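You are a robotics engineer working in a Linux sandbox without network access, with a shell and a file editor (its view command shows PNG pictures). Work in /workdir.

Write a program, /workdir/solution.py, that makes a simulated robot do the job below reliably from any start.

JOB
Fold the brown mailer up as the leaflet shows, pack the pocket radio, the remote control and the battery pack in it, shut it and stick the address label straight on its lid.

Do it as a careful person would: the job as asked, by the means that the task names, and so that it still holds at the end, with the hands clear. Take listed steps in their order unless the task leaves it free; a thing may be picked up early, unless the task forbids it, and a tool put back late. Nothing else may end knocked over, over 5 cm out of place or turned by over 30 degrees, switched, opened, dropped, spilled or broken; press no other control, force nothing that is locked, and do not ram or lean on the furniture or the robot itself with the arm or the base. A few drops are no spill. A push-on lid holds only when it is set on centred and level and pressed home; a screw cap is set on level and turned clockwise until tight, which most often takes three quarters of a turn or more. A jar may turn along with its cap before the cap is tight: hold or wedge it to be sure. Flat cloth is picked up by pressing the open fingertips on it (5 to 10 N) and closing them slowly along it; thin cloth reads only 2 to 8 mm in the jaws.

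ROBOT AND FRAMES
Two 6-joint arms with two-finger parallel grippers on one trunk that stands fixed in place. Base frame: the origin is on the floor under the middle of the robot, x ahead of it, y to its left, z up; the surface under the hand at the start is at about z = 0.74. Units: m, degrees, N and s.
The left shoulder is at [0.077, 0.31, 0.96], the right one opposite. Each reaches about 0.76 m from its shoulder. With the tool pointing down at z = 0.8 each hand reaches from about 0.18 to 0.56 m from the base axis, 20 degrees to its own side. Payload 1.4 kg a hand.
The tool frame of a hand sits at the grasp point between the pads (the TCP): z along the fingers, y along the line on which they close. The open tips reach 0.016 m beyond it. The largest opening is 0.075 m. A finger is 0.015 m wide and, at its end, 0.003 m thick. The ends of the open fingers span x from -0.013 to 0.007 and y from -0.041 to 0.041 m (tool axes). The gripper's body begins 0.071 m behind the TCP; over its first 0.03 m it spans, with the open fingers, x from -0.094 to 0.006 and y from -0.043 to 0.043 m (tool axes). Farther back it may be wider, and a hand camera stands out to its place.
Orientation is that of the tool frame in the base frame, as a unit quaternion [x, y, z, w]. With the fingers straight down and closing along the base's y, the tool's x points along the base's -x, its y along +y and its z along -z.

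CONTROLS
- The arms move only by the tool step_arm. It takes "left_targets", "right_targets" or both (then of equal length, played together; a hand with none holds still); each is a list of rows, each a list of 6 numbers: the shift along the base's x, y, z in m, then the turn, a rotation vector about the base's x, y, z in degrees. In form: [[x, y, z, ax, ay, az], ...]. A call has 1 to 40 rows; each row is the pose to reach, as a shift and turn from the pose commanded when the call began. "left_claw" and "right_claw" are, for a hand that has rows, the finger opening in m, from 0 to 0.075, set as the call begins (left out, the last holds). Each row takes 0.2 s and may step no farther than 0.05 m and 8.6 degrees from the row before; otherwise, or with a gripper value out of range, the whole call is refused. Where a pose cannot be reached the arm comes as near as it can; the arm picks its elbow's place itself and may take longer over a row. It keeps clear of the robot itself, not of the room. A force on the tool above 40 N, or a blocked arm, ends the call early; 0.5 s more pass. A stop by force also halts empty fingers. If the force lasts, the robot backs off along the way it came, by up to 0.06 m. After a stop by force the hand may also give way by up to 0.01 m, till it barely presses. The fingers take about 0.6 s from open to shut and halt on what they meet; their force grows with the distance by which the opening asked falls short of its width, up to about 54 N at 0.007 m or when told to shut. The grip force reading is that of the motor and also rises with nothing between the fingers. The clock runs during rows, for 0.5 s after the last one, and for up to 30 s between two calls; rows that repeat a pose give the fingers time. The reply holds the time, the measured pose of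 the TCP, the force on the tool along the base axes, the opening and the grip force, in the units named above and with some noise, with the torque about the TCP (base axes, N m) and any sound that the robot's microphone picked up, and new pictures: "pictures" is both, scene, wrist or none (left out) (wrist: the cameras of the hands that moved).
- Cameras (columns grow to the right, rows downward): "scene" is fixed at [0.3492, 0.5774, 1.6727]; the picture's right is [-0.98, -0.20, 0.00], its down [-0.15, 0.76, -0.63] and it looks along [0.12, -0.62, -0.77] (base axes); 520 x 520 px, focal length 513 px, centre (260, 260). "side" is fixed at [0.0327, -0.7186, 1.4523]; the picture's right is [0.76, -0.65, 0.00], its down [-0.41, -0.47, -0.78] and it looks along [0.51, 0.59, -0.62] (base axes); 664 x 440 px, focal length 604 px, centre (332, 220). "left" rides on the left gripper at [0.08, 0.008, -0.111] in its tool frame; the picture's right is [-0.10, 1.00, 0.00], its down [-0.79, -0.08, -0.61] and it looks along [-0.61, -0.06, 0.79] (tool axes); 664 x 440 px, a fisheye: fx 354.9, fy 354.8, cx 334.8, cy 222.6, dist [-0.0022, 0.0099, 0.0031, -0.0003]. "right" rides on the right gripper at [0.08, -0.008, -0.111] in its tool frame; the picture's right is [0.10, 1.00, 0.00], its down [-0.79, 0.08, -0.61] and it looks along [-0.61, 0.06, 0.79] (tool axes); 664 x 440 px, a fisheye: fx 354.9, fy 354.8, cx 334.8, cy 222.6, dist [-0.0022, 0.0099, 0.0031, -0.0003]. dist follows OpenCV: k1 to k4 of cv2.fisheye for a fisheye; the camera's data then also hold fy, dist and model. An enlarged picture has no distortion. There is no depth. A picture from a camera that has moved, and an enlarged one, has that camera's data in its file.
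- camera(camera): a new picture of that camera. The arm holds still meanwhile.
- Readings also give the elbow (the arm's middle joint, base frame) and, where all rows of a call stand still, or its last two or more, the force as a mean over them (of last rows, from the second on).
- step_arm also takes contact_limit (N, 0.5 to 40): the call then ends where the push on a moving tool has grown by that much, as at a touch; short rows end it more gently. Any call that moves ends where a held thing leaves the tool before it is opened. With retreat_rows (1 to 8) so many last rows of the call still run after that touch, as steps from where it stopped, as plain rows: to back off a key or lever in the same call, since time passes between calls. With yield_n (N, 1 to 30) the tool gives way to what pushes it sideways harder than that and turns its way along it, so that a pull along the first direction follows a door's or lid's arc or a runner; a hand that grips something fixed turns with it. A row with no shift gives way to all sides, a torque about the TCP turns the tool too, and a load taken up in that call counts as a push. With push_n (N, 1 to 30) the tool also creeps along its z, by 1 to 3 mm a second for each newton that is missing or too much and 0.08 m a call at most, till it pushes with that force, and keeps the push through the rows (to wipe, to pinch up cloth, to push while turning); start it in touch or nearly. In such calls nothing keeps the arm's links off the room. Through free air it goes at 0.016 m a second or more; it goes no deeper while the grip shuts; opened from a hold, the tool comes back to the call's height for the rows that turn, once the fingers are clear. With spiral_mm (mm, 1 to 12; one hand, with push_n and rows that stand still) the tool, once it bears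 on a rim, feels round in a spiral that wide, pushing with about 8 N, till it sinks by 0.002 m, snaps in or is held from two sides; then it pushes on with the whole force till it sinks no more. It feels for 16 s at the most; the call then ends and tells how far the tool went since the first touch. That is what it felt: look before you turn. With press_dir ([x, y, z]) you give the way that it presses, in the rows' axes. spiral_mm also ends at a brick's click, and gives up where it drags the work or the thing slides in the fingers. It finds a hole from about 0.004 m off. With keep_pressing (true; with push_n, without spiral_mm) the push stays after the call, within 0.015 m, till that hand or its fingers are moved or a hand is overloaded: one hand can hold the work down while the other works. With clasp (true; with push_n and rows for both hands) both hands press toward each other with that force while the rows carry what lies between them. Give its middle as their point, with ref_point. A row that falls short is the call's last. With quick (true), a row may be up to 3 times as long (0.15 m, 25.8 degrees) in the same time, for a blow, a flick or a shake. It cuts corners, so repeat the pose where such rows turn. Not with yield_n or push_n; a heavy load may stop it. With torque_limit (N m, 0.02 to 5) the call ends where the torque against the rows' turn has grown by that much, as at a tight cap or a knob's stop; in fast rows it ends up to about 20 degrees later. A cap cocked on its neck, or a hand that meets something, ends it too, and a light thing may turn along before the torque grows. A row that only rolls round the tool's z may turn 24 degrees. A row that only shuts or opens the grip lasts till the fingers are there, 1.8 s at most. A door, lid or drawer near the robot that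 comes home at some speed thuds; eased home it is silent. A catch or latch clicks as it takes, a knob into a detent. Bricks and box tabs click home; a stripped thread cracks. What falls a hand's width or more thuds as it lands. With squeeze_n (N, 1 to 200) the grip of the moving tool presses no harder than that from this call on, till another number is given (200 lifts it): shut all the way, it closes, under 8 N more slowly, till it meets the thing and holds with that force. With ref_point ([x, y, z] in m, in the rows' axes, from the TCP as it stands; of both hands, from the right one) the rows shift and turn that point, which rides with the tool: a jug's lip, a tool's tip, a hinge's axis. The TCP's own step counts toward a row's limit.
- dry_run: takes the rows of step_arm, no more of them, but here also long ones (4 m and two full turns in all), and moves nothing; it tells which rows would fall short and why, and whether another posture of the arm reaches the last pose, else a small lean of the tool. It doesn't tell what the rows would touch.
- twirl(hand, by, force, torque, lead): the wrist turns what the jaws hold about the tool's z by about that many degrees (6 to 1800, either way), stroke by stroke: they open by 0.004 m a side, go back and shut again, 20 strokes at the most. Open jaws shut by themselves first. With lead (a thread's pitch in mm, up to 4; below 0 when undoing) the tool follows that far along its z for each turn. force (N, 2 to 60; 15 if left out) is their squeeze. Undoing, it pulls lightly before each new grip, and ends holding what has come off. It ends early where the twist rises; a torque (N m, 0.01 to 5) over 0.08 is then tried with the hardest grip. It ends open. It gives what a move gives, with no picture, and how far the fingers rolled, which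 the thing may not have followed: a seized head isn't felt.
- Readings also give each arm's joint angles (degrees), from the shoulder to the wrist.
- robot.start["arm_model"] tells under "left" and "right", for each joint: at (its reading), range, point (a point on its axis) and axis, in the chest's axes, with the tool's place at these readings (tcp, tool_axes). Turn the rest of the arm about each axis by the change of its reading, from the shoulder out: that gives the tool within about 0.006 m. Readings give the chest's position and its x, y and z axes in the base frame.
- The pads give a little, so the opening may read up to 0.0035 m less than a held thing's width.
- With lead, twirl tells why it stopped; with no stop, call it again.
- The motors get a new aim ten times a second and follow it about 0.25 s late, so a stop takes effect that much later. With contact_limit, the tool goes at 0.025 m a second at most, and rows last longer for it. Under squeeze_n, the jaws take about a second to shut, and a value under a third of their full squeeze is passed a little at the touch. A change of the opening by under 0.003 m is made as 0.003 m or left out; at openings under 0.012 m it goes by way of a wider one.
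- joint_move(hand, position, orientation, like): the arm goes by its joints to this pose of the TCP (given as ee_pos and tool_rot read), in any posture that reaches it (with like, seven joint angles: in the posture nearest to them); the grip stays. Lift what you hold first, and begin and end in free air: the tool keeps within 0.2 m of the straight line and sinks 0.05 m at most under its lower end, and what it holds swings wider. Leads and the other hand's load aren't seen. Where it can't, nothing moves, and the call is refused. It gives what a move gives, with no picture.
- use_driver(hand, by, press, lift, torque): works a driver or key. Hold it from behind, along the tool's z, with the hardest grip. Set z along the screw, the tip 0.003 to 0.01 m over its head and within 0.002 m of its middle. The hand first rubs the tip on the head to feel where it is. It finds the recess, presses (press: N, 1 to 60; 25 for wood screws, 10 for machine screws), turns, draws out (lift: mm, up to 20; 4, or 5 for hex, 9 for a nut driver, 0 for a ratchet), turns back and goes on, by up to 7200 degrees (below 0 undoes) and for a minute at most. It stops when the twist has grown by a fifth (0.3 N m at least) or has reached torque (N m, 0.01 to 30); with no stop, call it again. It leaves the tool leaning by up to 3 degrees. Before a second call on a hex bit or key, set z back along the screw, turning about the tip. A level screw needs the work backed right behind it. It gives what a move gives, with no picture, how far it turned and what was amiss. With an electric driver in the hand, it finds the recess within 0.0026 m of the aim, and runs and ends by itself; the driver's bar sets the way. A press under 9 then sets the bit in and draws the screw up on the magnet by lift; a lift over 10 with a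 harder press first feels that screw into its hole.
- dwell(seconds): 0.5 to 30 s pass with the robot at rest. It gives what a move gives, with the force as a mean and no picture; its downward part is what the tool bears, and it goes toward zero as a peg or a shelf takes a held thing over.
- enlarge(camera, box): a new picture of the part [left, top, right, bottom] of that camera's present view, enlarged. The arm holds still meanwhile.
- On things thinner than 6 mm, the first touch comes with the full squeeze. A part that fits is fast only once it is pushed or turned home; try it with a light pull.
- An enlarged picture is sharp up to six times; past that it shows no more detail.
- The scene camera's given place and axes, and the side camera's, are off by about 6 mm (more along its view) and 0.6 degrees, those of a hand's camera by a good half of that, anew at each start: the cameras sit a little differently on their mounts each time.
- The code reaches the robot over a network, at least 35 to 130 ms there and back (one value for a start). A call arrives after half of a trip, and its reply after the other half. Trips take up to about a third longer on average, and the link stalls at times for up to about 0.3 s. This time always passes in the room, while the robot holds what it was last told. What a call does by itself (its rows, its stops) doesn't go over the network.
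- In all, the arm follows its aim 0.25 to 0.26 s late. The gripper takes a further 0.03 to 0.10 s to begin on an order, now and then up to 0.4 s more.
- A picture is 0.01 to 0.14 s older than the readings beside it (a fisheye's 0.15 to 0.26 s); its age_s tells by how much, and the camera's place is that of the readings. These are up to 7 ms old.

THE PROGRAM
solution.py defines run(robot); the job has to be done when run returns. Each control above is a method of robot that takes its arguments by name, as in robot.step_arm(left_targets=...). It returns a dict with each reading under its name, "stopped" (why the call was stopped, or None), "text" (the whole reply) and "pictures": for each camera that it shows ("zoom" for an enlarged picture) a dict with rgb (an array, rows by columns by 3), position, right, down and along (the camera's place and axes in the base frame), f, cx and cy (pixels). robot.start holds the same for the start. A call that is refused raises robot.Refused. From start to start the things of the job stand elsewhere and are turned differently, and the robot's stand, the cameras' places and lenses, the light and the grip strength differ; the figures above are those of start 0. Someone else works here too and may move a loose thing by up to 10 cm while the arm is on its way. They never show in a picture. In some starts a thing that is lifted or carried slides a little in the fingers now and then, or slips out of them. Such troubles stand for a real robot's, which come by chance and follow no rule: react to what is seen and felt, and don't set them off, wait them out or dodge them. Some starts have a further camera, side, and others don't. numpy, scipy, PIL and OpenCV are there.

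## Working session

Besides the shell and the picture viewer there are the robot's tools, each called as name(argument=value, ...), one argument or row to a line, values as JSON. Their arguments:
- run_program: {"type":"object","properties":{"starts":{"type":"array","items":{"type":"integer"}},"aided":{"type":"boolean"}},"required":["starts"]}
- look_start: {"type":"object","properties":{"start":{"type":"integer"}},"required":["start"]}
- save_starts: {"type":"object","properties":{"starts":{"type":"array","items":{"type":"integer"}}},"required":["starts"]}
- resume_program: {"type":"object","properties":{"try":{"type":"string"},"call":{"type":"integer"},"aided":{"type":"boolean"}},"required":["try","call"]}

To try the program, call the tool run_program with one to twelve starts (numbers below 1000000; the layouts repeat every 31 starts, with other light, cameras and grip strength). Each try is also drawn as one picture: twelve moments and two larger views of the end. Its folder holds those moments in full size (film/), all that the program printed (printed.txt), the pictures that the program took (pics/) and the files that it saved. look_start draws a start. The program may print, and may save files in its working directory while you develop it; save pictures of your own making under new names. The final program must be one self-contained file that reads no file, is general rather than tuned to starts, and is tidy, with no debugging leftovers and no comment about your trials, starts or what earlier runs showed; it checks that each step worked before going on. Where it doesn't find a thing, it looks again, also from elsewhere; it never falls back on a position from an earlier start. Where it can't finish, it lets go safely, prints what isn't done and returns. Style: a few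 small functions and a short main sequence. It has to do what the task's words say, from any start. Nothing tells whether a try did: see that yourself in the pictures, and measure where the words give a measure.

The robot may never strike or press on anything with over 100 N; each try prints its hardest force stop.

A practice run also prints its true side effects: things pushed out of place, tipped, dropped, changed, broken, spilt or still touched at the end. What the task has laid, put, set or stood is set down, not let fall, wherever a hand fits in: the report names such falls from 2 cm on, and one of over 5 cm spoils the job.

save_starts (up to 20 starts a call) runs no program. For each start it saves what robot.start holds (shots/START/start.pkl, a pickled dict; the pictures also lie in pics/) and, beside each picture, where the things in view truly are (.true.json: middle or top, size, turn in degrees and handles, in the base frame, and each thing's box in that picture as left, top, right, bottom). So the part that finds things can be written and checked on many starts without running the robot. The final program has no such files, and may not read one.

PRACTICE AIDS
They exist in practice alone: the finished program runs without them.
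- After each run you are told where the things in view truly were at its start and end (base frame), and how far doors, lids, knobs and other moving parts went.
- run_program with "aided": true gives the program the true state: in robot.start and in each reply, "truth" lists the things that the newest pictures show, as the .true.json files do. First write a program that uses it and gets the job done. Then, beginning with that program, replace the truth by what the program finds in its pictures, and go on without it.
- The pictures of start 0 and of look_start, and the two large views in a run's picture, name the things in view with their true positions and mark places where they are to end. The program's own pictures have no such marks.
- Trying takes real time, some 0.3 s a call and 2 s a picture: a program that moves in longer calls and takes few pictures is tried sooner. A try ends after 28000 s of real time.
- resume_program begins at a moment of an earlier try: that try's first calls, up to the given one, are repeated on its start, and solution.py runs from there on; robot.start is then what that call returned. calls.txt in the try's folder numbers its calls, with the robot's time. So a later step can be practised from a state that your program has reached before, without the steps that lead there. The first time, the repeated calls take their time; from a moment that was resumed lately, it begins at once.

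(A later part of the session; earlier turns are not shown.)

```bash
cd /workdir && ls && diff -r src src_156 | head -300
```

```text
O.pkl
b
cal.py
cal2.py
campics.py
coll.py
dev.py
dr
dry.py
dryfix.py
dv
e.py
edges.pkl
exp
fallback_137.py
final_149.py
final_151.py
final_156.py
findtest.py
force.py
geo.py
lab.py
lab2.py
lab3.py
lab4.py
lab5.py
lab6.py
lab7.py
lab8.py
labcases.pkl
lay.py
lg
lw
mk
mont.py
packtest.py
peek.py
peekm.py
pics
rect.py
refit.py
runs
s
shots
sl
sm
smoke.py
solution.py
src
src_156
start0
sub.py
summ.py
t.py
t1.py
t2.py
t3.py
top.py
unused.py
v
diff -r src/p2_eyes.py src_156/p2_eyes.py
44c44
<         self.doubt, self.yaws, self.least_match, self.least_print = {}, (-180, 0), .3, -1
---
>         self.doubt, self.yaws, self.least_match = {}, (-180, 0), .3
278c278
<     What the view doesn't show is taken to have the tint `hidden`; a printed sheet must have print at its middle.
---
>     What the view doesn't show is taken to have the tint `hidden`.
283d282
<     printed = cv2.blur(sample(view.clear * view.tint("keys"), pixels), (25, 25)) > sheet.least_print
296c295
<         scores.append((*cv2.minMaxLoc(printed * match / np.sqrt(power - mean ** 2 + hidden ** 2))[1::2], yaw))
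---
>         scores.append((*cv2.minMaxLoc(match / np.sqrt(power - mean ** 2 + hidden ** 2))[1::2], yaw))
diff -r src/p4_job.py src_156/p4_job.py
20c20
<         self.label.yaws, self.label.least_match, self.label.least_print = (-135, -44), .45, .12
---
>         self.label.yaws, self.label.least_match = (-135, -44), .55
diff -r src/p5_walls.py src_156/p5_walls.py
131,135c131
<         self.along, self.radius = job.tip(arm)[0], self.height()
< 
<     def height(self):
<         """How far up the wall the fingertips are by now; it may have slipped between them."""
<         return (self.job.tip(self.arm)[2] - 1.3) / sin(self.job.fold["front"])
---
>         self.along, self.radius = job.tip(arm)[0], (job.tip(arm)[2] - 1.3) / sin(job.fold["front"])
151d146
<         self.radius = min(self.radius, self.height() + 4)
diff -r src/p6_sides.py src_156/p6_sides.py
101,134d100
< def ear_hold(job, arm, wall, push=0, back=0, x=97):
<     """Aim for the fingers round a folded back ear, with the back wall at that angle."""
<     (up, inward), tool = back_axes(wall), closing_x(1, 0, 39 - max(wall, 47))
<     return job.box.aim(BACK + arm.side * x * X + 42 * up + 24 * inward - back * tool[:, 2], tool, (0, 0, -push),
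<                        (0, -arm.side * push / 25, 0))
< 
< 
< def draw_back_wall(job, arm, pinch):
<     """Draw the back wall nearly upright by its folded ear."""
<     start, aim = job.fold["back"], partial(ear_hold, job, arm)
<     pinch.slide(max(400, job.fold["x"]), arm.side * np.clip(arm.side * job.fold["y"], -20, 50), -90, 85)
<     job.travel({arm: aim(start, back=130, x=104)}, claw=35)
<     job.go(arm, aim(start, back=50, x=104), aim(start, x=104), step=20)
<     if start < 41:      # the hand can't tilt so far; in a light grip the ear turns between the pads
<         job.go(arm, aim(start, x=100), claw=0, squeeze=10, rest=7)
<         job.go(arm, aim(55)._replace(axes=arm.aim.axes), step=4, rest=2)
<         start = 47
<     job.go(arm, aim(start, x=100), claw=0, squeeze=200, rest=3)
<     if arm.opening < 1:
<         raise Trouble("the fingers missed the back ear")
<     job.go(arm, *[aim(wall, 14 * share) for wall, share in np.linspace((start, 0), (82, 1), 8)[1:]], rest=2)
<     job.expect("back", 82, 6)
< 
< 
< def renew_back_crease(job, arm, pinch):
<     """Hold a sagging back wall upright for a while, or the lid's weight would tip the mailer over."""
<     aim = partial(ear_hold, job, arm)
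<     draw_back_wall(job, arm, pinch)
<     job.go(arm, aim(94, 16), rest=20)
<     job.go(arm, *map(aim, np.linspace(85, 45, 6)))
<     job.go(arm, aim(45, back=50, x=104), aim(45, back=130, x=104), claw=35, step=20)
<     job.expect("back", 44, 6)
< 
< 
154,155d119
<     if job.fold["back"] < 41:
<         renew_back_crease(job, arm, pinch)
208c172,179
<     """Hold the back wall upright, and let the other hand go free; returns the aim that holds it firmly."""
---
>     """Draw the back wall upright by its folded ear; returns the aim that holds it firmly there."""
>     start = job.fold["back"]
> 
>     def aim(wall, push=0, back=0, x=97):
>         (up, inward), tool = back_axes(wall), closing_x(1, 0, 39 - wall)
>         return job.box.aim(BACK + arm.side * x * X + 42 * up + 24 * inward - back * tool[:, 2], tool, (0, 0, -push),
>                            (0, -arm.side * push / 25, 0))
> 
210c181,188
<     draw_back_wall(job, arm, pinch)
---
>     pinch.slide(max(400, job.fold["x"]), np.clip(job.fold["y"], -20, 50), -90, 85)
>     job.travel({arm: aim(start, back=130, x=104)}, claw=35)
>     job.go(arm, aim(start, back=50, x=104), aim(start, x=104), step=20)
>     job.go(arm, aim(start, x=100), claw=0, squeeze=200, rest=3)
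>     if arm.opening < 1:
>         raise Trouble("the fingers missed the back ear")
>     job.go(arm, *[aim(wall, 14 * share) for wall, share in np.linspace((start, 0), (82, 1), 8)[1:]], rest=2)
>     job.expect("back", 82, 6)
214c192
<     return ear_hold(job, arm, 88 + (82 - job.fold["back"]) / 2, 16)
---
>     return aim(88 + (82 - job.fold["back"]) / 2, 16)
```

```bash
cd /workdir && cat src/p6_sides.py
```

```text
# ---------------------------------------------------------------- ears and side walls

def beside(job, arm, x, z, lean, opening=0, force=(0, 0), y=-15, pitch=-28):
    """Aim for a hand's inner finger at its side wall; x and the force count outward and up."""
    s = arm.side
    return job.box.aim((s * x, y, z), closing_x(s, lean, pitch), (s * force[0], 0, force[1]), at=(0, s * opening / 2, 0))


def back_axes(angle):
    """Directions up the back wall and out of its inner face."""
    return vec(0, cos(angle), sin(angle)), vec(0, -sin(angle), cos(angle))


def grab_front(job, arm):
    """Take the upright front wall between the fingers."""
    angle = job.fold["front"]

    def aim(radius):
        return job.box.aim(FRONT + arm.side * 55 * X + radius * ray(angle), closing_y(arm.side, 90 - angle, -26))

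    job.travel({arm: aim(120)}, claw=35)
    job.go(arm, aim(33), step=20)
    job.go(arm, claw=0, squeeze=200, rest=3)
    if arm.opening < 1:
        raise Trouble("the fingers missed the front wall")
    return Pinch(job, arm, -26)


def side_place(job, arm):
    """Where the mailer gives a hand room to work at its side."""
    x, now = max(395, job.edge + 75), job.box.pose
    if arm is job.left:
        return x, roomy_y(job, x, -90, -70), -90

    def merit(pose):
        job.mailer.put(*pose)
        aims = [beside(job, arm, *point, 50, y=-25) for point in ((270, 55), (250, 27), (215, 20))]
        room = headroom(job, arm, aims + [ear_aim(job, arm, 0, 20, shift=30 * X + 15 * Z)])
        return min(room, 15) + min(leeway(job, now, pose), 15) / 2 - abs(pose[1]) / 25 - abs(pose[2] + 90) / 5 - (pose[0] - x) / 10

    best = max(product((x, x + 20), range(-20, 141, 16), (-98, -90)), key=merit)
    job.mailer.put(*now)
    return best


def ear_aim(job, arm, angle, gap=6, push=0, shift=0, nearer=0):
    """Aim for the shut fingers behind a back ear that is folded by that angle."""
    out, (up, inward) = arm.side * X, back_axes(job.fold["back"])
    along, ahead = out * cos(angle) + inward * sin(angle), inward * cos(angle) - out * sin(angle)
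    bearing = np.interp(angle, (0, 40, 80, 110, 140), (5, 15, 45, 62, 72))
    radius = np.interp(angle, (20, 70, 112, 146), (37, 31, 31, 37)) - nearer
    return job.box.aim(BACK + 95 * out + 30 * up + radius * along - gap * ahead + shift,
                       pointing(arm.side, np.interp(angle, (80, 140), (55, 42)), bearing, -X), push * ahead)


def fold_back_ear(job, arm, more):
    """Sweep a back ear round, well past square; with more, farther and nearer its crease."""
    name, out, aim = arm.name + " back ear", arm.side * X, partial(ear_aim, job, arm, nearer=more / 2)
    start, top = max(0, job.fold[name] - 10), 148 + more
    job.travel({arm: aim(start, 20, shift=55 * out + 85 * Z)}, claw=0)
    job.go(arm, aim(start, 20, shift=30 * out + 15 * Z), aim(start, 20), step=20)
    job.go(arm, *[aim(angle, 6, 2.5) for angle in np.arange(start, 81, 10)],
           *[aim(angle, 4, np.interp(angle, (110, 146), (2.5, 4))) for angle in np.linspace(90, top, 6)], step=12, rest=10)
    job.go(arm, *map(aim, np.linspace(top, 65, 6)), aim(60, 20, shift=10 * out + 45 * Z), step=12)


def fold_front_ear(job, arm, more):
    """The same for a front ear, with the front wall held just short of upright."""
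    name, out = arm.name + " front ear", arm.side * X
    start, top = job.fold[name], 158 + more

    def aim(angle, height=34, push=0):
        across, inward = 30 * cos(angle) + 13 * sin(angle), 30 * sin(angle) - 9 * cos(angle)
        return job.box.aim(FRONT + (95 + across) * out + height * ray(83) + inward * ray(173), closing_y(arm.side, 7, -35),
                           push * (ray(173) * cos(angle) - out * sin(angle)))

    job.travel({arm: aim(start - 30, 110)}, claw=0)
    job.go(arm, aim(start - 30), step=20)
    job.go(arm, *[aim(angle, push=2) for angle in np.linspace(start - 15, top, 12)], step=12, rest=4)
    job.go(arm, *map(aim, np.linspace(top, 65, 6)), aim(60, 110), step=12)


def raise_outer(job, arm, pinch):
    """Lift the mailer by its front wall, slip the fingers under the side panel and bend that up."""
    def aim(*where, **more):
        return beside(job, arm, *where, **more)

    held = pinch.aim(83, 8)
    job.travel({arm: aim(275, 120, 30)}, claw=0)
    job.move({pinch.arm: [held.slack(), held.shifted(50 * Z)], arm: [arm.aim, aim(270, 55, 50, y=-25)]})
    job.go(arm, aim(250, 27, 50, y=-25), aim(215, 20, 50, y=-25), step=15)
    job.move({pinch.arm: [held.slack(), held], arm: [aim(213, 32, 50, y=-20), aim(205, 55, 50)]}, step=10)
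    job.go(arm, aim(182, 85, 50), aim(140, 92, 50, force=(-1.5, 0)), aim(100, 85, 50, force=(-2, 0)), step=15, rest=12)
    job.go(arm, aim(140, 90, 50), aim(190, 70, 50), aim(235, 110, 45), aim(220, 170, 35), step=20)
    job.expect(arm.name + " outer", 40, 15)
    job.expect(arm.name + " top", 3, 5)


def ear_hold(job, arm, wall, push=0, back=0, x=97):
    """Aim for the fingers round a folded back ear, with the back wall at that angle."""
    (up, inward), tool = back_axes(wall), closing_x(1, 0, 39 - max(wall, 47))
    return job.box.aim(BACK + arm.side * x * X + 42 * up + 24 * inward - back * tool[:, 2], tool, (0, 0, -push),
                       (0, -arm.side * push / 25, 0))


def draw_back_wall(job, arm, pinch):
    """Draw the back wall nearly upright by its folded ear."""
    start, aim = job.fold["back"], partial(ear_hold, job, arm)
    pinch.slide(max(400, job.fold["x"]), arm.side * np.clip(arm.side * job.fold["y"], -20, 50), -90, 85)
    job.travel({arm: aim(start, back=130, x=104)}, claw=35)
    job.go(arm, aim(start, back=50, x=104), aim(start, x=104), step=20)
    if start < 41:      # the hand can't tilt so far; in a light grip the ear turns between the pads
        job.go(arm, aim(start, x=100), claw=0, squeeze=10, rest=7)
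        job.go(arm, aim(55)._replace(axes=arm.aim.axes), step=4, rest=2)
        start = 47
    job.go(arm, aim(start, x=100), claw=0, squeeze=200, rest=3)
    if arm.opening < 1:
        raise Trouble("the fingers missed the back ear")
    job.go(arm, *[aim(wall, 14 * share) for wall, share in np.linspace((start, 0), (82, 1), 8)[1:]], rest=2)
    job.expect("back", 82, 6)


def renew_back_crease(job, arm, pinch):
    """Hold a sagging back wall upright for a while, or the lid's weight would tip the mailer over."""
    aim = partial(ear_hold, job, arm)
    draw_back_wall(job, arm, pinch)
    job.go(arm, aim(94, 16), rest=20)
    job.go(arm, *map(aim, np.linspace(85, 45, 6)))
    job.go(arm, aim(45, back=50, x=104), aim(45, back=130, x=104), claw=35, step=20)
    job.expect("back", 44, 6)


def fold_side(job, arm):
    """Fold one side's ears in and its outer wall up, while the other hand holds the front wall."""
    pinch = grab_front(job, job.other(arm))
    pinch.slide(*side_place(job, arm), 83)
    for part, fold in ("front ear", fold_front_ear), ("back ear", fold_back_ear):
        name = f"{arm.name} {part}"
        for more in 0, 6, 10:
            before = job.fold[name]
            if before < 74:
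                fold(job, arm, more)
                job.expect(name, 80, 0)
                job.step_back(arm, claw=75)
                pinch.steady(83)
                job.expect(name, job.ear_angle(name) or before, 0)
        if job.fold[name] < 66:
            raise Trouble(f"the {name} would not fold")
    name = arm.name + " outer"
    if job.fold[name] < 28:
        raise_outer(job, arm, pinch)
    if job.fold["back"] < 41:
        renew_back_crease(job, arm, pinch)
    pinch.release()
    job.review({name: 0})
    if job.fold[name] < 28:
        raise Trouble(f"the {name} wall would not come up")


def roll_inner(job, arm, steady):
    """Stand the outer wall up and roll the inner wall over it, until both lie between the fingers."""
    def aim(x, *where, **more):
        return beside(job, arm, x, *where, y=np.interp(x, (100, 200), (6, -15)), pitch=np.interp(x, (100, 200), (-37, -28)), **more)

    def over(bend, push=2):
        x, z = min(89, 92 - 45 * sin(bend)), 70 + 45 * cos(bend) + np.interp(bend, (100, 150, 180), (0, 6, 8))
        lean = np.interp(bend, (50, 90, 120, 150, 180), (50, 35, 22, 10, 0))
        return aim(x, z, lean, min(70, (100 - x) / cos(lean)), (-push * cos(bend), -push * sin(bend) - 1))

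    job.travel({arm: aim(235, 165, 35)}, claw=0)
    if job.fold[arm.name + " top"] + job.fold[arm.name + " inner"] < 45:
        job.go(arm, aim(250, 100, 45), aim(240, 55, 50), aim(195, 50, 50), aim(180, 85, 50))
        job.go(arm, aim(140, 95, 50, force=(-1.5, 0)), aim(102, 105, 50, force=(-2, 0)), step=12)
    else:
        job.go(arm, aim(175, 108, 50, 70), claw=70)
    job.move({arm: [aim(102, 105, 50, 70, (-2, 0))], job.other(arm): [steady]}, claw={arm: 70}, step=12, rest=1)
    job.go(arm, aim(80, 104, 50, 70, (-2, 0)), over(55), step=12)
    job.go(arm, over(70), over(85), over(100), claw=60, step=12)
    for bends in (110, 120, 130), (140, 150, 160), (170, 180, 180):
        job.go(arm, *[over(bend, 0) for bend in bends], claw=0, squeeze=20, step=6, rest=2)


def seat_tabs(job, arm):
    """Squeeze the double wall and shear its inner layer down until the tabs click into their slots."""
    def shear(*stages, **options):
        for lean, push in stages:
            job.go(arm, beside(job, arm, 95 - .6 * lean, 31, lean, 0, (0, -push), 6, -37), rest=2, **options)

    clicks = job.clicks
    for _ in range(3):
        shear((2, 0), (2, 0), claw=0, squeeze=200)
        if arm.opening > 12:
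            shear((5, 0), (8, 0))
        shear((0, 0), claw=0, squeeze=20)
        shear((0, 8), (-4, 12), (-8, 12), (-12, 12), (-12, 18), (-11, 0))
        shear((-6, 0), (3, 0), claw=24)
        if job.clicks > clicks:
            break
    shear((3, 0), claw=0, squeeze=200)
    shear((-2, 12), (-6, 15), (-10, 15), (-8, 0))
    shear((-2, 0), claw=30)
    job.go(arm, beside(job, arm, 95, 120, 0))


def hold_back_ear(job, arm):
    """Hold the back wall upright, and let the other hand go free; returns the aim that holds it firmly."""
    pinch = grab_front(job, job.other(arm))
    draw_back_wall(job, arm, pinch)
    pinch.release()
    job.step_back(pinch.arm, claw=75)
    job.look(pinch.arm)
    return ear_hold(job, arm, 88 + (82 - job.fold["back"]) / 2, 16)


def hold_side(job, arm, place, push):
    """Take a finished side wall between the fingers, slide the mailer to a place and bear down."""
    def aim(z, down=0):
        return beside(job, arm, 95, z, 0, force=(0, -down), y=-5, pitch=-45)

    job.travel({arm: aim(125)}, claw=35)
    job.go(arm, aim(35), step=20)
    job.go(arm, claw=0, squeeze=200, rest=3)
    if not 5 < arm.opening < 14:
        raise Trouble("the fingers missed the side wall")
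    job.mailer.put(*place)
    job.go(arm, aim(35), aim(35, push), step=15, turn=4, rest=1)
    return arm.aim


def leave_side(job, arm):
    job.go(arm, arm.aim.slack())
    job.go(arm, claw=25, rest=1)
    job.go(arm, arm.aim.shifted(30 * Z - job.box.axes @ Y * 10), beside(job, arm, 96, 125, 0, y=-5, pitch=-38))


def side_panels(side):
    return [f"{side} {part}" for part in ("outer", "top", "inner")]


def lock_side(job, arm, first):
    """Roll one inner wall over and lock it, while the other hand keeps the front and back walls up."""
    other, names = job.other(arm), side_panels(arm.name)

    def locked():
        return job.fold[names[0]] > 80 and job.fold[names[1]] + job.fold[names[2]] > 150

    if not locked():
        steady = hold_back_ear(job, other) if first else hold_side(job, other, side_place(job, arm), 12)
        if not first:
            job.step_back(arm, claw=75)
            job.look(arm)
        roll_inner(job, arm, steady)
        for name in names + ["back"] * first:
            job.expect(name, 90, 8)
        seat_tabs(job, arm)
        leave_side(job, other)
        job.review(dict.fromkeys(names + ["back"] * first, 47))
    if not locked():
        raise Trouble(f"the {arm.name} side wall did not lock")
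    for name in *names, arm.name + " front ear", arm.name + " back ear", "front", "back":
        job.expect(name, 89.5, 0)
    job.expect("lid", 2, 4)


def fold_left(job):
    fold_side(job, job.left)


def fold_right(job):
    fold_side(job, job.right)


def lock_left(job):
    lock_side(job, job.left, True)


def lock_right(job):
    lock_side(job, job.right, False)
```

```bash
cd /workdir && cat src/p5_walls.py && cat src/p9_main.py && cat dv/w.py
```

```text
# ---------------------------------------------------------------- front and back wall

WALL = 67.5
FRONT, BACK = vec(0, -54, 1.3), vec(0, 54, 1.3)


def ray(angle):
    """Direction from the front hinge along a wall that is folded up by that angle."""
    return vec(0, -cos(angle), sin(angle))


def slide_flat(job, shift):
    """Bear on the flat mailer with both hands and drag it; the fingertips creep, so they go a third farther."""
    way = [Place(*job.box.pose + share * shift) for share in np.linspace(0, 1.35, 7)]

    def aim(arm, place, z, force=(0, 0, 0), hold=None):
        y, pitch = hold or holds[arm]
        return place.aim((arm.side * 125, y, z), closing_x(arm.side, 0, pitch), force)

    def merit(arm, hold):
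        aims = [aim(arm, place, z, hold=hold) for place in (way[0], way[-1]) for z in (3, 90)]
        return min(headroom(job, arm, aims, 20), 20) - hold[0] / 40 - abs(hold[1]) / 10

    def path(arm):
        aims = [aim(arm, place, job.tip(arm)[2], (0, 0, -6)) for place in way]
        drag = aims[-1].tip - aims[0].tip
        drag *= 3 / max(8, np.linalg.norm(drag))
        return aims[:1] + [at._replace(load=at.load + np.r_[drag, 0, 0, 0]) for at in aims[1:]]

    holds = {arm: max(product((0, 85), (0, 15, -15, -30)), key=partial(merit, arm)) for arm in job.arms}
    job.travel({arm: aim(arm, way[0], 90) for arm in job.arms}, claw=20)
    job.press({arm: aim(arm, way[0], 3) for arm in job.arms}, 6)
    job.both(path, step=10, turn=3, rest=1)
    job.both(lambda arm: [aim(arm, way[-1], z) for z in (15, 90)], step=20)
    job.mailer.put(*job.box.pose + shift)


def lay_out(job):
    """Bring the flat mailer square before the robot, with its front wall on the table."""
    turn = np.interp(job.edge, (260, 350), (0, 14))
    x = max(job.edge + 135 + turn / 2, np.clip(job.fold["x"], 380, 400))
    job.review()
    for _ in range(6):
        before = state_at(job.box.pose)
        shift = vec(x, roomy_y(job, x, -90 - turn, -75), -90 - turn) - job.box.pose
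        if (abs(shift) < (10, 25, 8 - turn / 4)).all():
            return
        slide_flat(job, shift / max(1, *abs(shift) / (70, 60, 25)))
        job.review(before)
    raise Trouble("the mailer would not slide into place")


def pry_front(job, along, pitch):
    """Grip the flat front wall between its hinge and its edge, and roll it up a little."""
    arm, box, inner = job.right, job.box, vec(0, -37.5, 0)

    def aim(point, tilt, at, push=0, torque=0):
        return box.aim(point, closing_y(1, -tilt, pitch), (0, 0, -push), (torque, 0, 0), at)

    foot = vec(along, -49.5, 0)
    job.travel({arm: aim(foot + 70 * Z, -2, inner)}, claw=75)
    job.go(arm, aim(foot + 16 * Z, -2, inner))
    job.go(arm, aim(foot + 2 * Z, -2, inner), step=5)
    foot[2] = job.tip(arm, inner)[2]
    job.go(arm, aim(foot, -2, inner, 20, .75))
    job.go(arm, aim(foot, -2, .95 * inner, 20, .75), claw=WALL - 6, squeeze=16, rest=4)
    inner = inner * arm.opening / 75
    foot = job.tip(arm, inner)
    job.go(arm, *[aim(foot, tilt, inner, 20, -.2 * (tilt > -2)) for tilt in range(-2, 39, 2)], step=4, rest=3)
    job.go(arm, aim(foot, 38, inner), claw=75, rest=2)
    job.go(arm, aim(foot + (0, -10, 25), 38, inner), aim(foot + (0, -10, 70), 12, inner))


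def pinch_front(job, along, pitch):
    """Close on the edge of the slanting front wall and follow it up; returns the radius of the pinch."""
    arm, box, start, lean = job.right, job.box, job.fold["front"], 15
    depth = (WALL * sin(start) - 4.7 + 6 * sin(pitch)) / cos(lean)

    def span(angle):
        return max(3, depth * cos(angle + lean) / sin(angle + lean) + 3)

    def aim(angle, opening, gap=0):
        edge = FRONT + along * X + WALL * ray(angle)
        return box.aim(edge - depth * ray(90 - lean) + (opening / 2 - gap) * ray(180 - lean),
                       closing_y(1, lean, pitch), (0, 0, -3 * (angle > start)))

    opening = min(75, span(start) + 18)
    ready, back = aim(start, opening, 9), box.axes @ ray(90 - lean)
    job.travel({arm: ready.shifted(max(25, depth + 15) * back + 35 * Z)}, claw=opening)
    job.go(arm, ready.shifted(max(15, depth + 10) * back), ready.shifted(15 * back), step=18)
    job.go(arm, ready, step=3)
    job.go(arm, aim(start, span(start)), claw=0, squeeze=25, rest=3)
    if start < 46:
        job.go(arm, *[aim(angle, span(angle)) for angle in np.arange(start + 4, 50, 4)], step=6)
    job.go(arm, *[aim(angle, span(angle)) for angle in np.linspace(max(49, start), 75, 8)[1:]],
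           claw=0, squeeze=200, step=6, rest=2)
    return min(WALL - 8, (job.tip(arm)[2] - 1.3) / sin(75))


def raise_front(job):
    """Work the front wall up until the right hand holds it deep between its fingers."""
    arm = job.right
    for attempt in range(12):
        along, angle = (60, 45, 70)[attempt % 3], job.fold["front"]
        if angle < 11:
            pry_front(job, along, (-20, -14, -26)[attempt % 3] - max(0, job.fold["x"] - 430) / 7)
            job.expect("front", 12, 8)
        else:
            radius = pinch_front(job, 60, -20 if angle < 34 else -30)
            if arm.opening > 1 and angle >= 34:
                job.expect("front", 75, 6)
                return
            if arm.opening > 1:
                def aim(angle, roll, *load):
                    return job.box.aim(FRONT + 60 * X + radius * ray(angle), closing_y(1, roll, -20), *load)
                job.go(arm, *[aim(t, 86 - t, (0, 0, -5), (-.25, 0, 0)) for t in (80, 85, 90)], rest=15)
                job.go(arm, *[aim(t, 15) for t in (80, 70, 60, 50)])
            job.expect("front", 44 if arm.opening > 1 else angle)
            job.let_go(arm, 50, 50)
        job.review()
    raise Trouble("the front wall would not come up")


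class Pinch:
    """A hand's hold on the front wall, by which it steadies, tilts or slides the mailer."""

    def __init__(self, job, arm, pitch):
        self.job, self.arm, self.pitch = job, arm, pitch
        self.along, self.radius = job.tip(arm)[0], self.height()

    def height(self):
        """How far up the wall the fingertips are by now; it may have slipped between them."""
        return (self.job.tip(self.arm)[2] - 1.3) / sin(self.job.fold["front"])

    def aim(self, angle, push=0, rest=87):
        return self.job.box.aim(FRONT + self.along * X + self.radius * ray(angle), closing_y(self.arm.side, 90 - angle, self.pitch),
                                (0, 0, -push), (-.41 * np.radians(angle - rest), 0, 0))

    def slide(self, x, y, yaw, angle, rest=87):
        job = self.job
        job.go(self.arm, self.aim(angle, 0, rest))
        job.mailer.put(x, y, yaw)
        job.go(self.arm, self.aim(angle, 0, rest), step=12, turn=3)
        job.expect("front", angle, 4)
        self.steady(angle, rest)

    def steady(self, angle, rest=87):
        """Bear down, and have the other hand see where the mailer has come to lie."""
        self.radius = min(self.radius, self.height() + 4)
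        self.job.go(self.arm, self.aim(angle, 10, rest), rest=1)
        self.job.look(self.job.other(self.arm))
        self.along = self.job.tip(self.arm)[0]

    def release(self):
        """Bend the wall past upright, to make good what its crease has lost, and let it go."""
        self.job.go(self.arm, self.aim(95, 5), rest=8)
        self.job.go(self.arm, self.aim(87))
        self.job.let_go(self.arm, 30, 100)
        self.job.expect("front", 86, 5)


def hold_down(job, point, force):
    """Pin a flat panel to the table with the left hand, which leans out of the right one's way."""
    aim = job.box.aim((*point, 3), pointing(-1, 42, 5, Y))
    job.travel({job.left: aim.shifted(job.box.axes @ (-40, 0, 125))}, claw=0)
    job.go(job.left, aim.shifted(90 * Z))
    job.press({job.left: aim}, force)


def work_place(job):
    """A pose of the mailer with raised walls that both hands reach well."""
    x = max(385, job.edge + 75)
    return x, roomy_y(job, x, -92, -75), -92


def raise_back(job):
    """Crease the back wall: pin the lid, and carry the base up and over by the front wall."""
    arm, pinch = job.right, Pinch(job, job.right, -30)
    x = max(375, job.edge + 20) - 54
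    pinch.slide(x, roomy_y(job, x, -95, -75), -95, 80, 50)
    hold_down(job, (-50, 155), 18)
    box, pinned, hinge, extra = job.box, job.tip(job.left)[1], BACK + pinch.along * X, 0

    def aim(lift, effort=1):
        wall = np.interp(lift, (0, 10, 50, 90, 145), (82, 86, 102, 106, 114))
        force = effort * ((np.interp(lift, (0, 50, 90, 145), (1, 3, 5.5, 6.5)) + extra) * ray(lift + 90)
                          - np.interp(lift, (5, 20, 50), (0, 6, 9)) * ray(lift))
        lever = pinch.radius * ray(wall)
        return box.aim(hinge + 106 * ray(lift) + lever, closing_y(1, 90 - wall, -30), force, np.cross(force, lever) / 1e3)

    job.go(arm, aim(0, 0), aim(6, 0))
    for low, high in zip((6, 20, 35, 50, 65, 80, 95, 105), (20, 35, 50, 65, 80, 95, 105, 112)):
        job.go(arm, *map(aim, np.linspace(low, high, 4)[1:]))
        hinge[1] = BACK[1] + job.tip(job.left)[1] - pinned
        _, y, z = box.axes.T @ arm.pose()[1][:, 2]
        _, y, z = job.tip(arm) - pinch.radius * ray(np.degrees(np.arctan2(-z, y))) - hinge
        extra = np.clip(extra + .4 * (high - np.degrees(np.arctan2(z, -y))), -4, 8)
        if arm.opening < 1:
            raise Trouble("the front wall slipped from the fingers")
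    job.go(arm, aim(112), rest=15)
    extra = 0
    job.go(arm, *[aim(lift, max(0, lift - 50) / 70) for lift in range(105, 44, -5)])
    job.go(job.left, job.left.aim.slack(), job.left.aim.shifted(50 * Z), job.left.aim.shifted(box.axes @ (-100, -15, 107)),
           job.left.aim.shifted(box.axes @ (-170, -115, 130)))
    goal = work_place(job)
    box = Place(*(box.pose + goal) / 2)
    job.go(arm, *[aim(lift, 0) for lift in range(40, -1, -5)])
    job.mailer.put(*box.pose)
    job.expect("back", 49, 10)
    job.step_back(job.left)
    pinch.slide(*goal, 80, 55)
    if job.fold["back"] < 38:
        raise Trouble("the back wall did not take its crease")


def overbend_front(job):
    """Press the front wall nearly flat on the base, so that it springs back to upright."""
    arm, along, outer = job.right, job.tip(job.right)[0], vec(0, 17, 0)
    hold_down(job, (-34, 28), 24)
    pin = job.left.aim

    def push(angle, effort=1):
        """The pad's friction turns the push toward the pin and the table, so that the mailer doesn't slew."""
        slant = np.interp(angle, (125, 160), (.3, 0)) * (X + ray(angle))
        return effort * .41 * np.radians(.42 * angle + 9.3) / .052 * (ray(angle + 90) - slant)

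    def aim(angle, effort=1, more=0):
        point = FRONT + along * X + 52 * ray(angle) + (1.3 + max(0, 15.5 * cos(angle))) * ray(angle - 90)
        return job.box.aim(point, closing_y(1, 0, -42), push(angle, effort) - more * Z, at=outer)

    def sweep(angles, efforts, **options):
        job.move({arm: list(map(aim, angles, efforts)),
                  job.left: [pin._replace(load=pin.load - np.r_[job.box.axes @ (push(*a) * (.6, .6, 0)), 0, 0, 0])
                             for a in zip(angles, efforts)]}, **options)

    sweep([80], [1], claw={arm: 34}, rest=1)
    sweep(np.linspace(85, 170, 15), np.ones(15), rest=1)
    for more in (5, 10, 14, 18, 22):
        if arm.strain < 29:
            job.go(arm, aim(170, 1, more), rest=3)
    job.go(arm, rest=12)
    angles = np.linspace(165, 76, 16)
    sweep(angles, np.clip((angles - 88) / 77, 0, 1))
    job.move({arm: [arm.aim.shifted(60 * Z)], job.left: [pin.slack(), pin.shifted(90 * Z), pin.shifted(job.box.axes @ (-130, -20, 130))]})
    job.expect("front", 87, 8)
    ears = "left front ear", "right front ear"
    for name in ears:
        job.expect(name, -45, 0)
    job.review({"front": 75} | dict.fromkeys(ears, 0))
    if not 80 < job.fold["front"] < 108:
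        raise Trouble("the front wall does not stay up")


def raise_walls(job):
    if job.fold["front"] < 11:
        lay_out(job)
    raise_front(job)
    if job.fold["back"] < 38:
        raise_back(job)
    else:
        Pinch(job, job.right, -30).slide(*work_place(job), 80, 55)
    overbend_front(job)


# ---------------------------------------------------------------- the main sequence

def withdraw(job):
    """Open both hands a little and draw them back and up, clear of the mailer."""
    for arm in job.arms:
        for back, up in (0, 0), (25, 10), (20, 0), (0, 45), (0, 45), (0, 45):
            with suppress(Trouble):
                if arm.aim.tip[2] < TABLE + 145:
                    job.go(arm, arm.aim.shifted(up * Z - back * arm.aim.axes[:, 2]),
                           claw=None if back or up else arm.opening + 20, step=15, rest=1)


def attempt(job, step):
    """Do a step; after trouble let go, look afresh and go on with what is left of it."""
    for tries_left in range(4, -1, -1):
        try:
            if tries_left < 4 and job.edge:
                job.loose = {name: max(10, doubt) for name, doubt in job.loose.items()}
                job.review(*STEPS[step])
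            return step(job)
        except (Trouble, ValueError) as trouble:
            print(f"{step.__name__}: {trouble}")
            withdraw(job)
    raise Trouble(f"{step.__name__} failed")


def states(names, *angles):
    return [dict(zip(names, row)) for row in angles]


STEPS = {       # each step, with the states in which trouble may leave the mailer
    survey: [],
    raise_walls: states(("front", "back"), (10, 0), (45, 0), (45, 45), (80, 45)),
    fold_left: states(("left outer", "front"), (0, 80), (40, 80)) + states(("left front ear", "front"), (0, 80)),
    fold_right: states(("right outer", "front"), (0, 80), (40, 80)) + states(("right front ear", "front"), (0, 80)),
    lock_left: states((*side_panels("left"), "back"), (42, 3, 0, 50), (47, 47, 47, 50), (90, 90, 90, 88)),
    lock_right: states(side_panels("right"), (42, 3, 0), (47, 47, 47), (90, 90, 90)),
    pack: [],
    shut: states(("lid", "flap", *WINGS), (2, 0, 0, 0), (15, 0, 55, 55), (27, 0, 86, 86), (60, 15, 86, 86),
                 (42, 65, 86, 86), (67, 105, 86, 86), (91, 89, 86, 86)),
    lay_label: [],
    press_label: []}


def run(robot):
    job = Job(robot)
    for done, step in enumerate(STEPS):
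        try:
            attempt(job, step)
        except Trouble:
            print("not done:", ", ".join(step.__name__ for step in list(STEPS)[done:]))
            return
    print("the mailer is folded, packed, shut and labelled")
_fbe=fold_back_ear
def fold_back_ear(job,arm,more):
    _fbe(job,arm,more)
    def aim(a,gap=3):
        up,inw=back_axes(a); return job.box.aim(BACK+arm.side*55*X+72*up+gap*inw,closing_x(arm.side,20,-35))
    job.travel({arm:aim(47,60)}); job.go(arm,*[aim(a) for a in (50,40,30,20,14)],step=8,rest=8); watch(job)
    job.go(arm,aim(40),aim(47,60),step=15); watch(job)
def run(r):
    WATCH.update({'renew_back_crease'}); CAMS[:]=['scene','side']; AT[:]=[]
    drive(r,FROM='158',upto=6)
```

```bash
cd /workdir && cat src/p4_job.py
```

```text
# ---------------------------------------------------------------- the job's state

SIZES = {"pocket radio": (90, 54, 16), "remote control": (124, 38, 16), "battery pack": (52, 30, 16)}


class Job(Robot):
    """The robot with what it knows of the mailer and the other things."""

    def __init__(self, link):
        super().__init__(link)
        self.mailer = Sheet("brown", mailer_panels(), 1.35, 2.7)
        self.fold, self.loose = self.mailer.state, {}
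        keys = {place: (None, (0, 0), (1, 0), np.add(rectangle(6, 6), place))
                for place in product(np.linspace(-52.2, 22.2, 7), (-10.4, 0, 10.4))}
        self.items = {"pocket radio": Sheet.plain("red", 90, 54, 8, 16), "remote control": Sheet("keys", keys, 16),
                      "battery pack": Sheet.plain("blue", 52, 30, 8, 12)}
        self.label = Sheet.plain("white", 100, 91, 75)
        self.label.yaws, self.label.least_match, self.label.least_print = (-135, -44), .45, .12
        self.edge, self.views, self.last_taken = None, [], None

    @property
    def box(self):
        return self.mailer.place

    def tip(self, arm, at=(0, 0, 0)):
        """Where a point of a tool is in the mailer's frame."""
        return self.box.local(arm.point(at))

    def expect(self, name, angle, doubt=12):
        """Note what a fold should be by now; one with no doubt is fixed from here on."""
        self.fold[name] = angle
        self.loose = {key: value for key, value in (self.loose | {name: doubt}).items() if value}

    def look(self, *arms, or_else=()):
        """Correct the mailer's place and folds by what these hands' cameras show.

        or_else lists other states, as they would be had the last move failed.
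        """
        self.views = [View(self, arm) for arm in arms or self.arms]
        before, cover, results = dict(self.fold), coverage(self.mailer, self.views), []
        for guess in {}, *or_else:
            for shift, more, turn in (5, 1, 0), (20, 1.5, 0), (50, 1.5, 0), (50, 1.5, 25), (50, 1.5, -25):
                self.fold.update(before | guess)
                self.fold["yaw"] += turn
                folds = {name: more * doubt for name, doubt in (self.loose | dict.fromkeys(guess, 15)).items()}
                match = fit(self.mailer, self.views, folds | {"x": shift, "y": shift, "yaw": 1 + shift / 4})
                results.append((cover(self.fold) - 30 * bool(guess), match, dict(self.fold), dict(self.mailer.doubt)))
                if match > .85 - shift / 400:
                    break
        _, self.match, state, doubts = max(results, key=lambda result: result[0])
        self.fold.update(state if self.match > .6 else before)
        if self.match <= .6:
            raise Trouble("the mailer does not look as it should")
        self.loose = {name: max(4, doubts[name]) for name in self.loose}

    def ear_angle(self, name):
        """The fold of an ear, by its border against the card behind it; None if it isn't turned in."""
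        angles = np.arange(36, 109, 3)
        scores = np.array([self.views[0].contrast(self.mailer, self.fold | {name: angle}, name) for angle in angles])
        return angles[scores.argmax()] if scores.max() > np.median(scores) + .035 else None

    def review(self, *or_else):
        """Take both hands off to the sides and look."""
        self.step_back(*self.arms, claw=75)
        self.look(or_else=or_else)

    def lookout(self, arm):
        """A place beside and above the mailer from which a hand sees it."""
        place = Place(*np.clip(self.box.pose, (385, -100, -95), (450, 60, -85)))
        return place.aim((arm.side * 190, -35, 150), pointing(arm.side, 35, 12, -X))

    def step_back(self, *arms, claw=None):
        self.travel({arm: self.lookout(arm) for arm in arms}, claw=claw, rest=1)

    def let_go(self, arm, opening, up=80):
        self.go(arm, arm.aim.slack(), claw=opening, rest=2)
        self.go(arm, arm.aim.shifted(up * Z))

    def press(self, goals, force):
        """Come down slowly, each hand on its aim, and bear on what the fingertips meet."""
        self.move({arm: [aim.shifted(15 * Z)] for arm, aim in goals.items()})
        self.move({arm: [aim.shifted(-2 * Z)] for arm, aim in goals.items()}, step=5)
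        self.move({arm: [Aim(vec(*aim.tip[:2], arm.point()[2]), aim.axes, vec(0, 0, -force, 0, 0, 0))]
                   for arm, aim in goals.items()})


def viewpoint(job, arm, spot, height):
    """An aim with a clear way to it, from which a hand sees a thing at a spot above its fingers; or None."""
    outward, card = np.degrees(np.arctan2(*(spot - arm.shoulder[:2])[::-1])) / 2 - 90, job.mailer.posed(job.fold)[0]
    for turn, pitch in product((0, 45, 90), (0, -10, -20, -30)):
        tool = spin(2, outward + arm.side * turn) @ closing_x(1, 0, pitch)
        aim = Aim(vec(*spot, TABLE + height + 25) - tool @ (-42, 0, 138), tool, np.zeros(6))
        if headroom(job, arm, [aim], 75) > 24 and min(clearance(arm, at, 75, card) for at in arm.swing(aim, 6)) > 12:
            return aim
    return None


def settle(view, thing):
    """Correct a thing's place by a few millimetres."""
    thing.match = fit(thing, [view], {"x": 3, "y": 3, "yaw": 4}, (.5, .1), (5, 4, 3))


def seen_near(view, thing, spot, yaws, reach=130):
    """Whether a view shows a thing near a spot; if so, its place is set."""
    if search(thing, view, spot - reach, spot + reach, yaws, 2, .12) < .5:
        return False
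    settle(view, thing)
    return True


def lies_at(view, thing, pose, tolerance):
    """Whether a view shows such a thing at that pose, within so many mm and degrees."""
    thing = deepcopy(thing)
    thing.put(*pose)
    settle(view, thing)
    seen = thing.match > .33 or seen_near(view, thing, pose[:2], pose[2] + np.arange(-12, 13, 4))
    return seen and np.abs(thing.place.pose - pose).max() < tolerance


def spot_in(view, thing, spot):
    """Whether a view shows all of a thing clearly; the remote's keys fit both ways round, so its body decides."""
    if not seen_near(view, thing, spot, range(*thing.yaws, 4), 250):
        return False
    if thing.tint == "keys":
        body, (x, y, yaw) = Sheet.plain(None, 122, 36, 15), thing.place.pose
        flipped = dict(x=x - 30 * cos(yaw), y=y - 30 * sin(yaw), yaw=yaw + 180)
        if view.contrast(body, thing.state | flipped | {"face": 0}, "face") > view.contrast(body, thing.state | {"face": 0}, "face") + .02:
            thing.put(**flipped)
    return thing.match > thing.least_match and sample(view.clear, view.project(thing.posed(thing.state)[0])).mean() > .93


def find(job, arm, things, around):
    """Look from one spot after another, round a point, until each of the things is seen."""
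    for step in (0, 0), (80, -60), (-70, 40), (-160, -10), (50, 90), (-50, -110), (-90, 130), (130, 20), (-210, -70), (0, 170):
        spot = np.clip(around + vec(1, -arm.side) * step, (230, -600), (620, 600))
        if aim := viewpoint(job, arm, spot, max(thing.height for thing in things.values())):
            job.travel({arm: aim}, claw=75, rest=1)
            view = View(job, arm)
            things = {name: thing for name, thing in things.items() if not spot_in(view, thing, spot)}
        if not things:
            return
    raise Trouble("not found: " + ", ".join(things))


def survey(job):
    """Look at the flat mailer from many poses to learn where the hands truly are; find all things."""
    views = []
    for aims in zip(survey_poses(-1), survey_poses(1)):
        job.travel(dict(zip(job.arms, aims)), claw=75, rest=1)
        views += [View(job, arm) for arm in job.arms]
    calibrate(job, job.mailer, views)
    job.edge = table_edge(views)
    find(job, job.left, job.items, vec(470, 290))
    find(job, job.right, {"address label": job.label}, vec(480, -410))


def blocks(job):
    """The label feeder and the things that still lie on the table, each as its place and size."""
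    feeder = Place(*job.label.place.base(27 * Y)[:2], job.label.state["yaw"])
    return {name: (thing.place, SIZES[name]) for name, thing in job.items.items()} | {"feeder": (feeder, (124, 146, 75))}


def neighbours(job, but=None):
    """Points round the tops of those blocks."""
    tops = [(Sheet.plain(None, *size), place) for name, (place, size) in blocks(job).items() if name != but]
    return np.concatenate([np.zeros((1, 3))] + [top.posed(top.state | state_at(place.pose))[0] for top, place in tops])


def headroom(job, arm, aims, opening=0, but=None):
    """How far an arm at these aims stays from the other things, the trunk and its joints' limits."""
    trunk = list(product((115, 140, 163), range(-400, 401, 20), (815, 845, 868)))
    shoulder = [arm.shoulder + (125 * cos(a), 125 * sin(a), z) for a in range(-90, 91, 10) for z in (-90, -50, -15)]
    points = np.r_[neighbours(job, but), trunk, shoulder]
    return min(2 * arm.margin(*aims), *[clearance(arm, aim, opening, points) for aim in aims])


def leeway(job, start, goal):
    """How far the mailer stays from its neighbours at the goal and, less strictly, on its way there."""
    gaps = []
    for pose in np.linspace(start, goal, 6)[1:]:
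        card = job.mailer.posed(job.fold | state_at(pose))[0]
        card = card[card[:, 2] < TABLE + 25]
        gaps.append(min((abs(place.local(card)) - np.divide(size, 2))[:, :2].max(1).min() for place, size in blocks(job).values()))
    return min(gaps[-1], min(gaps) + 10)


def roomy_y(job, x, yaw, wish):
    """The y nearest the wish at which the mailer lies well clear of its neighbours."""
    return max(job.fold["y"] + np.arange(-60, 61, 10),
               key=lambda y: min(22, leeway(job, job.box.pose, (x, y, yaw))) - abs(y - wish) / 10)
```

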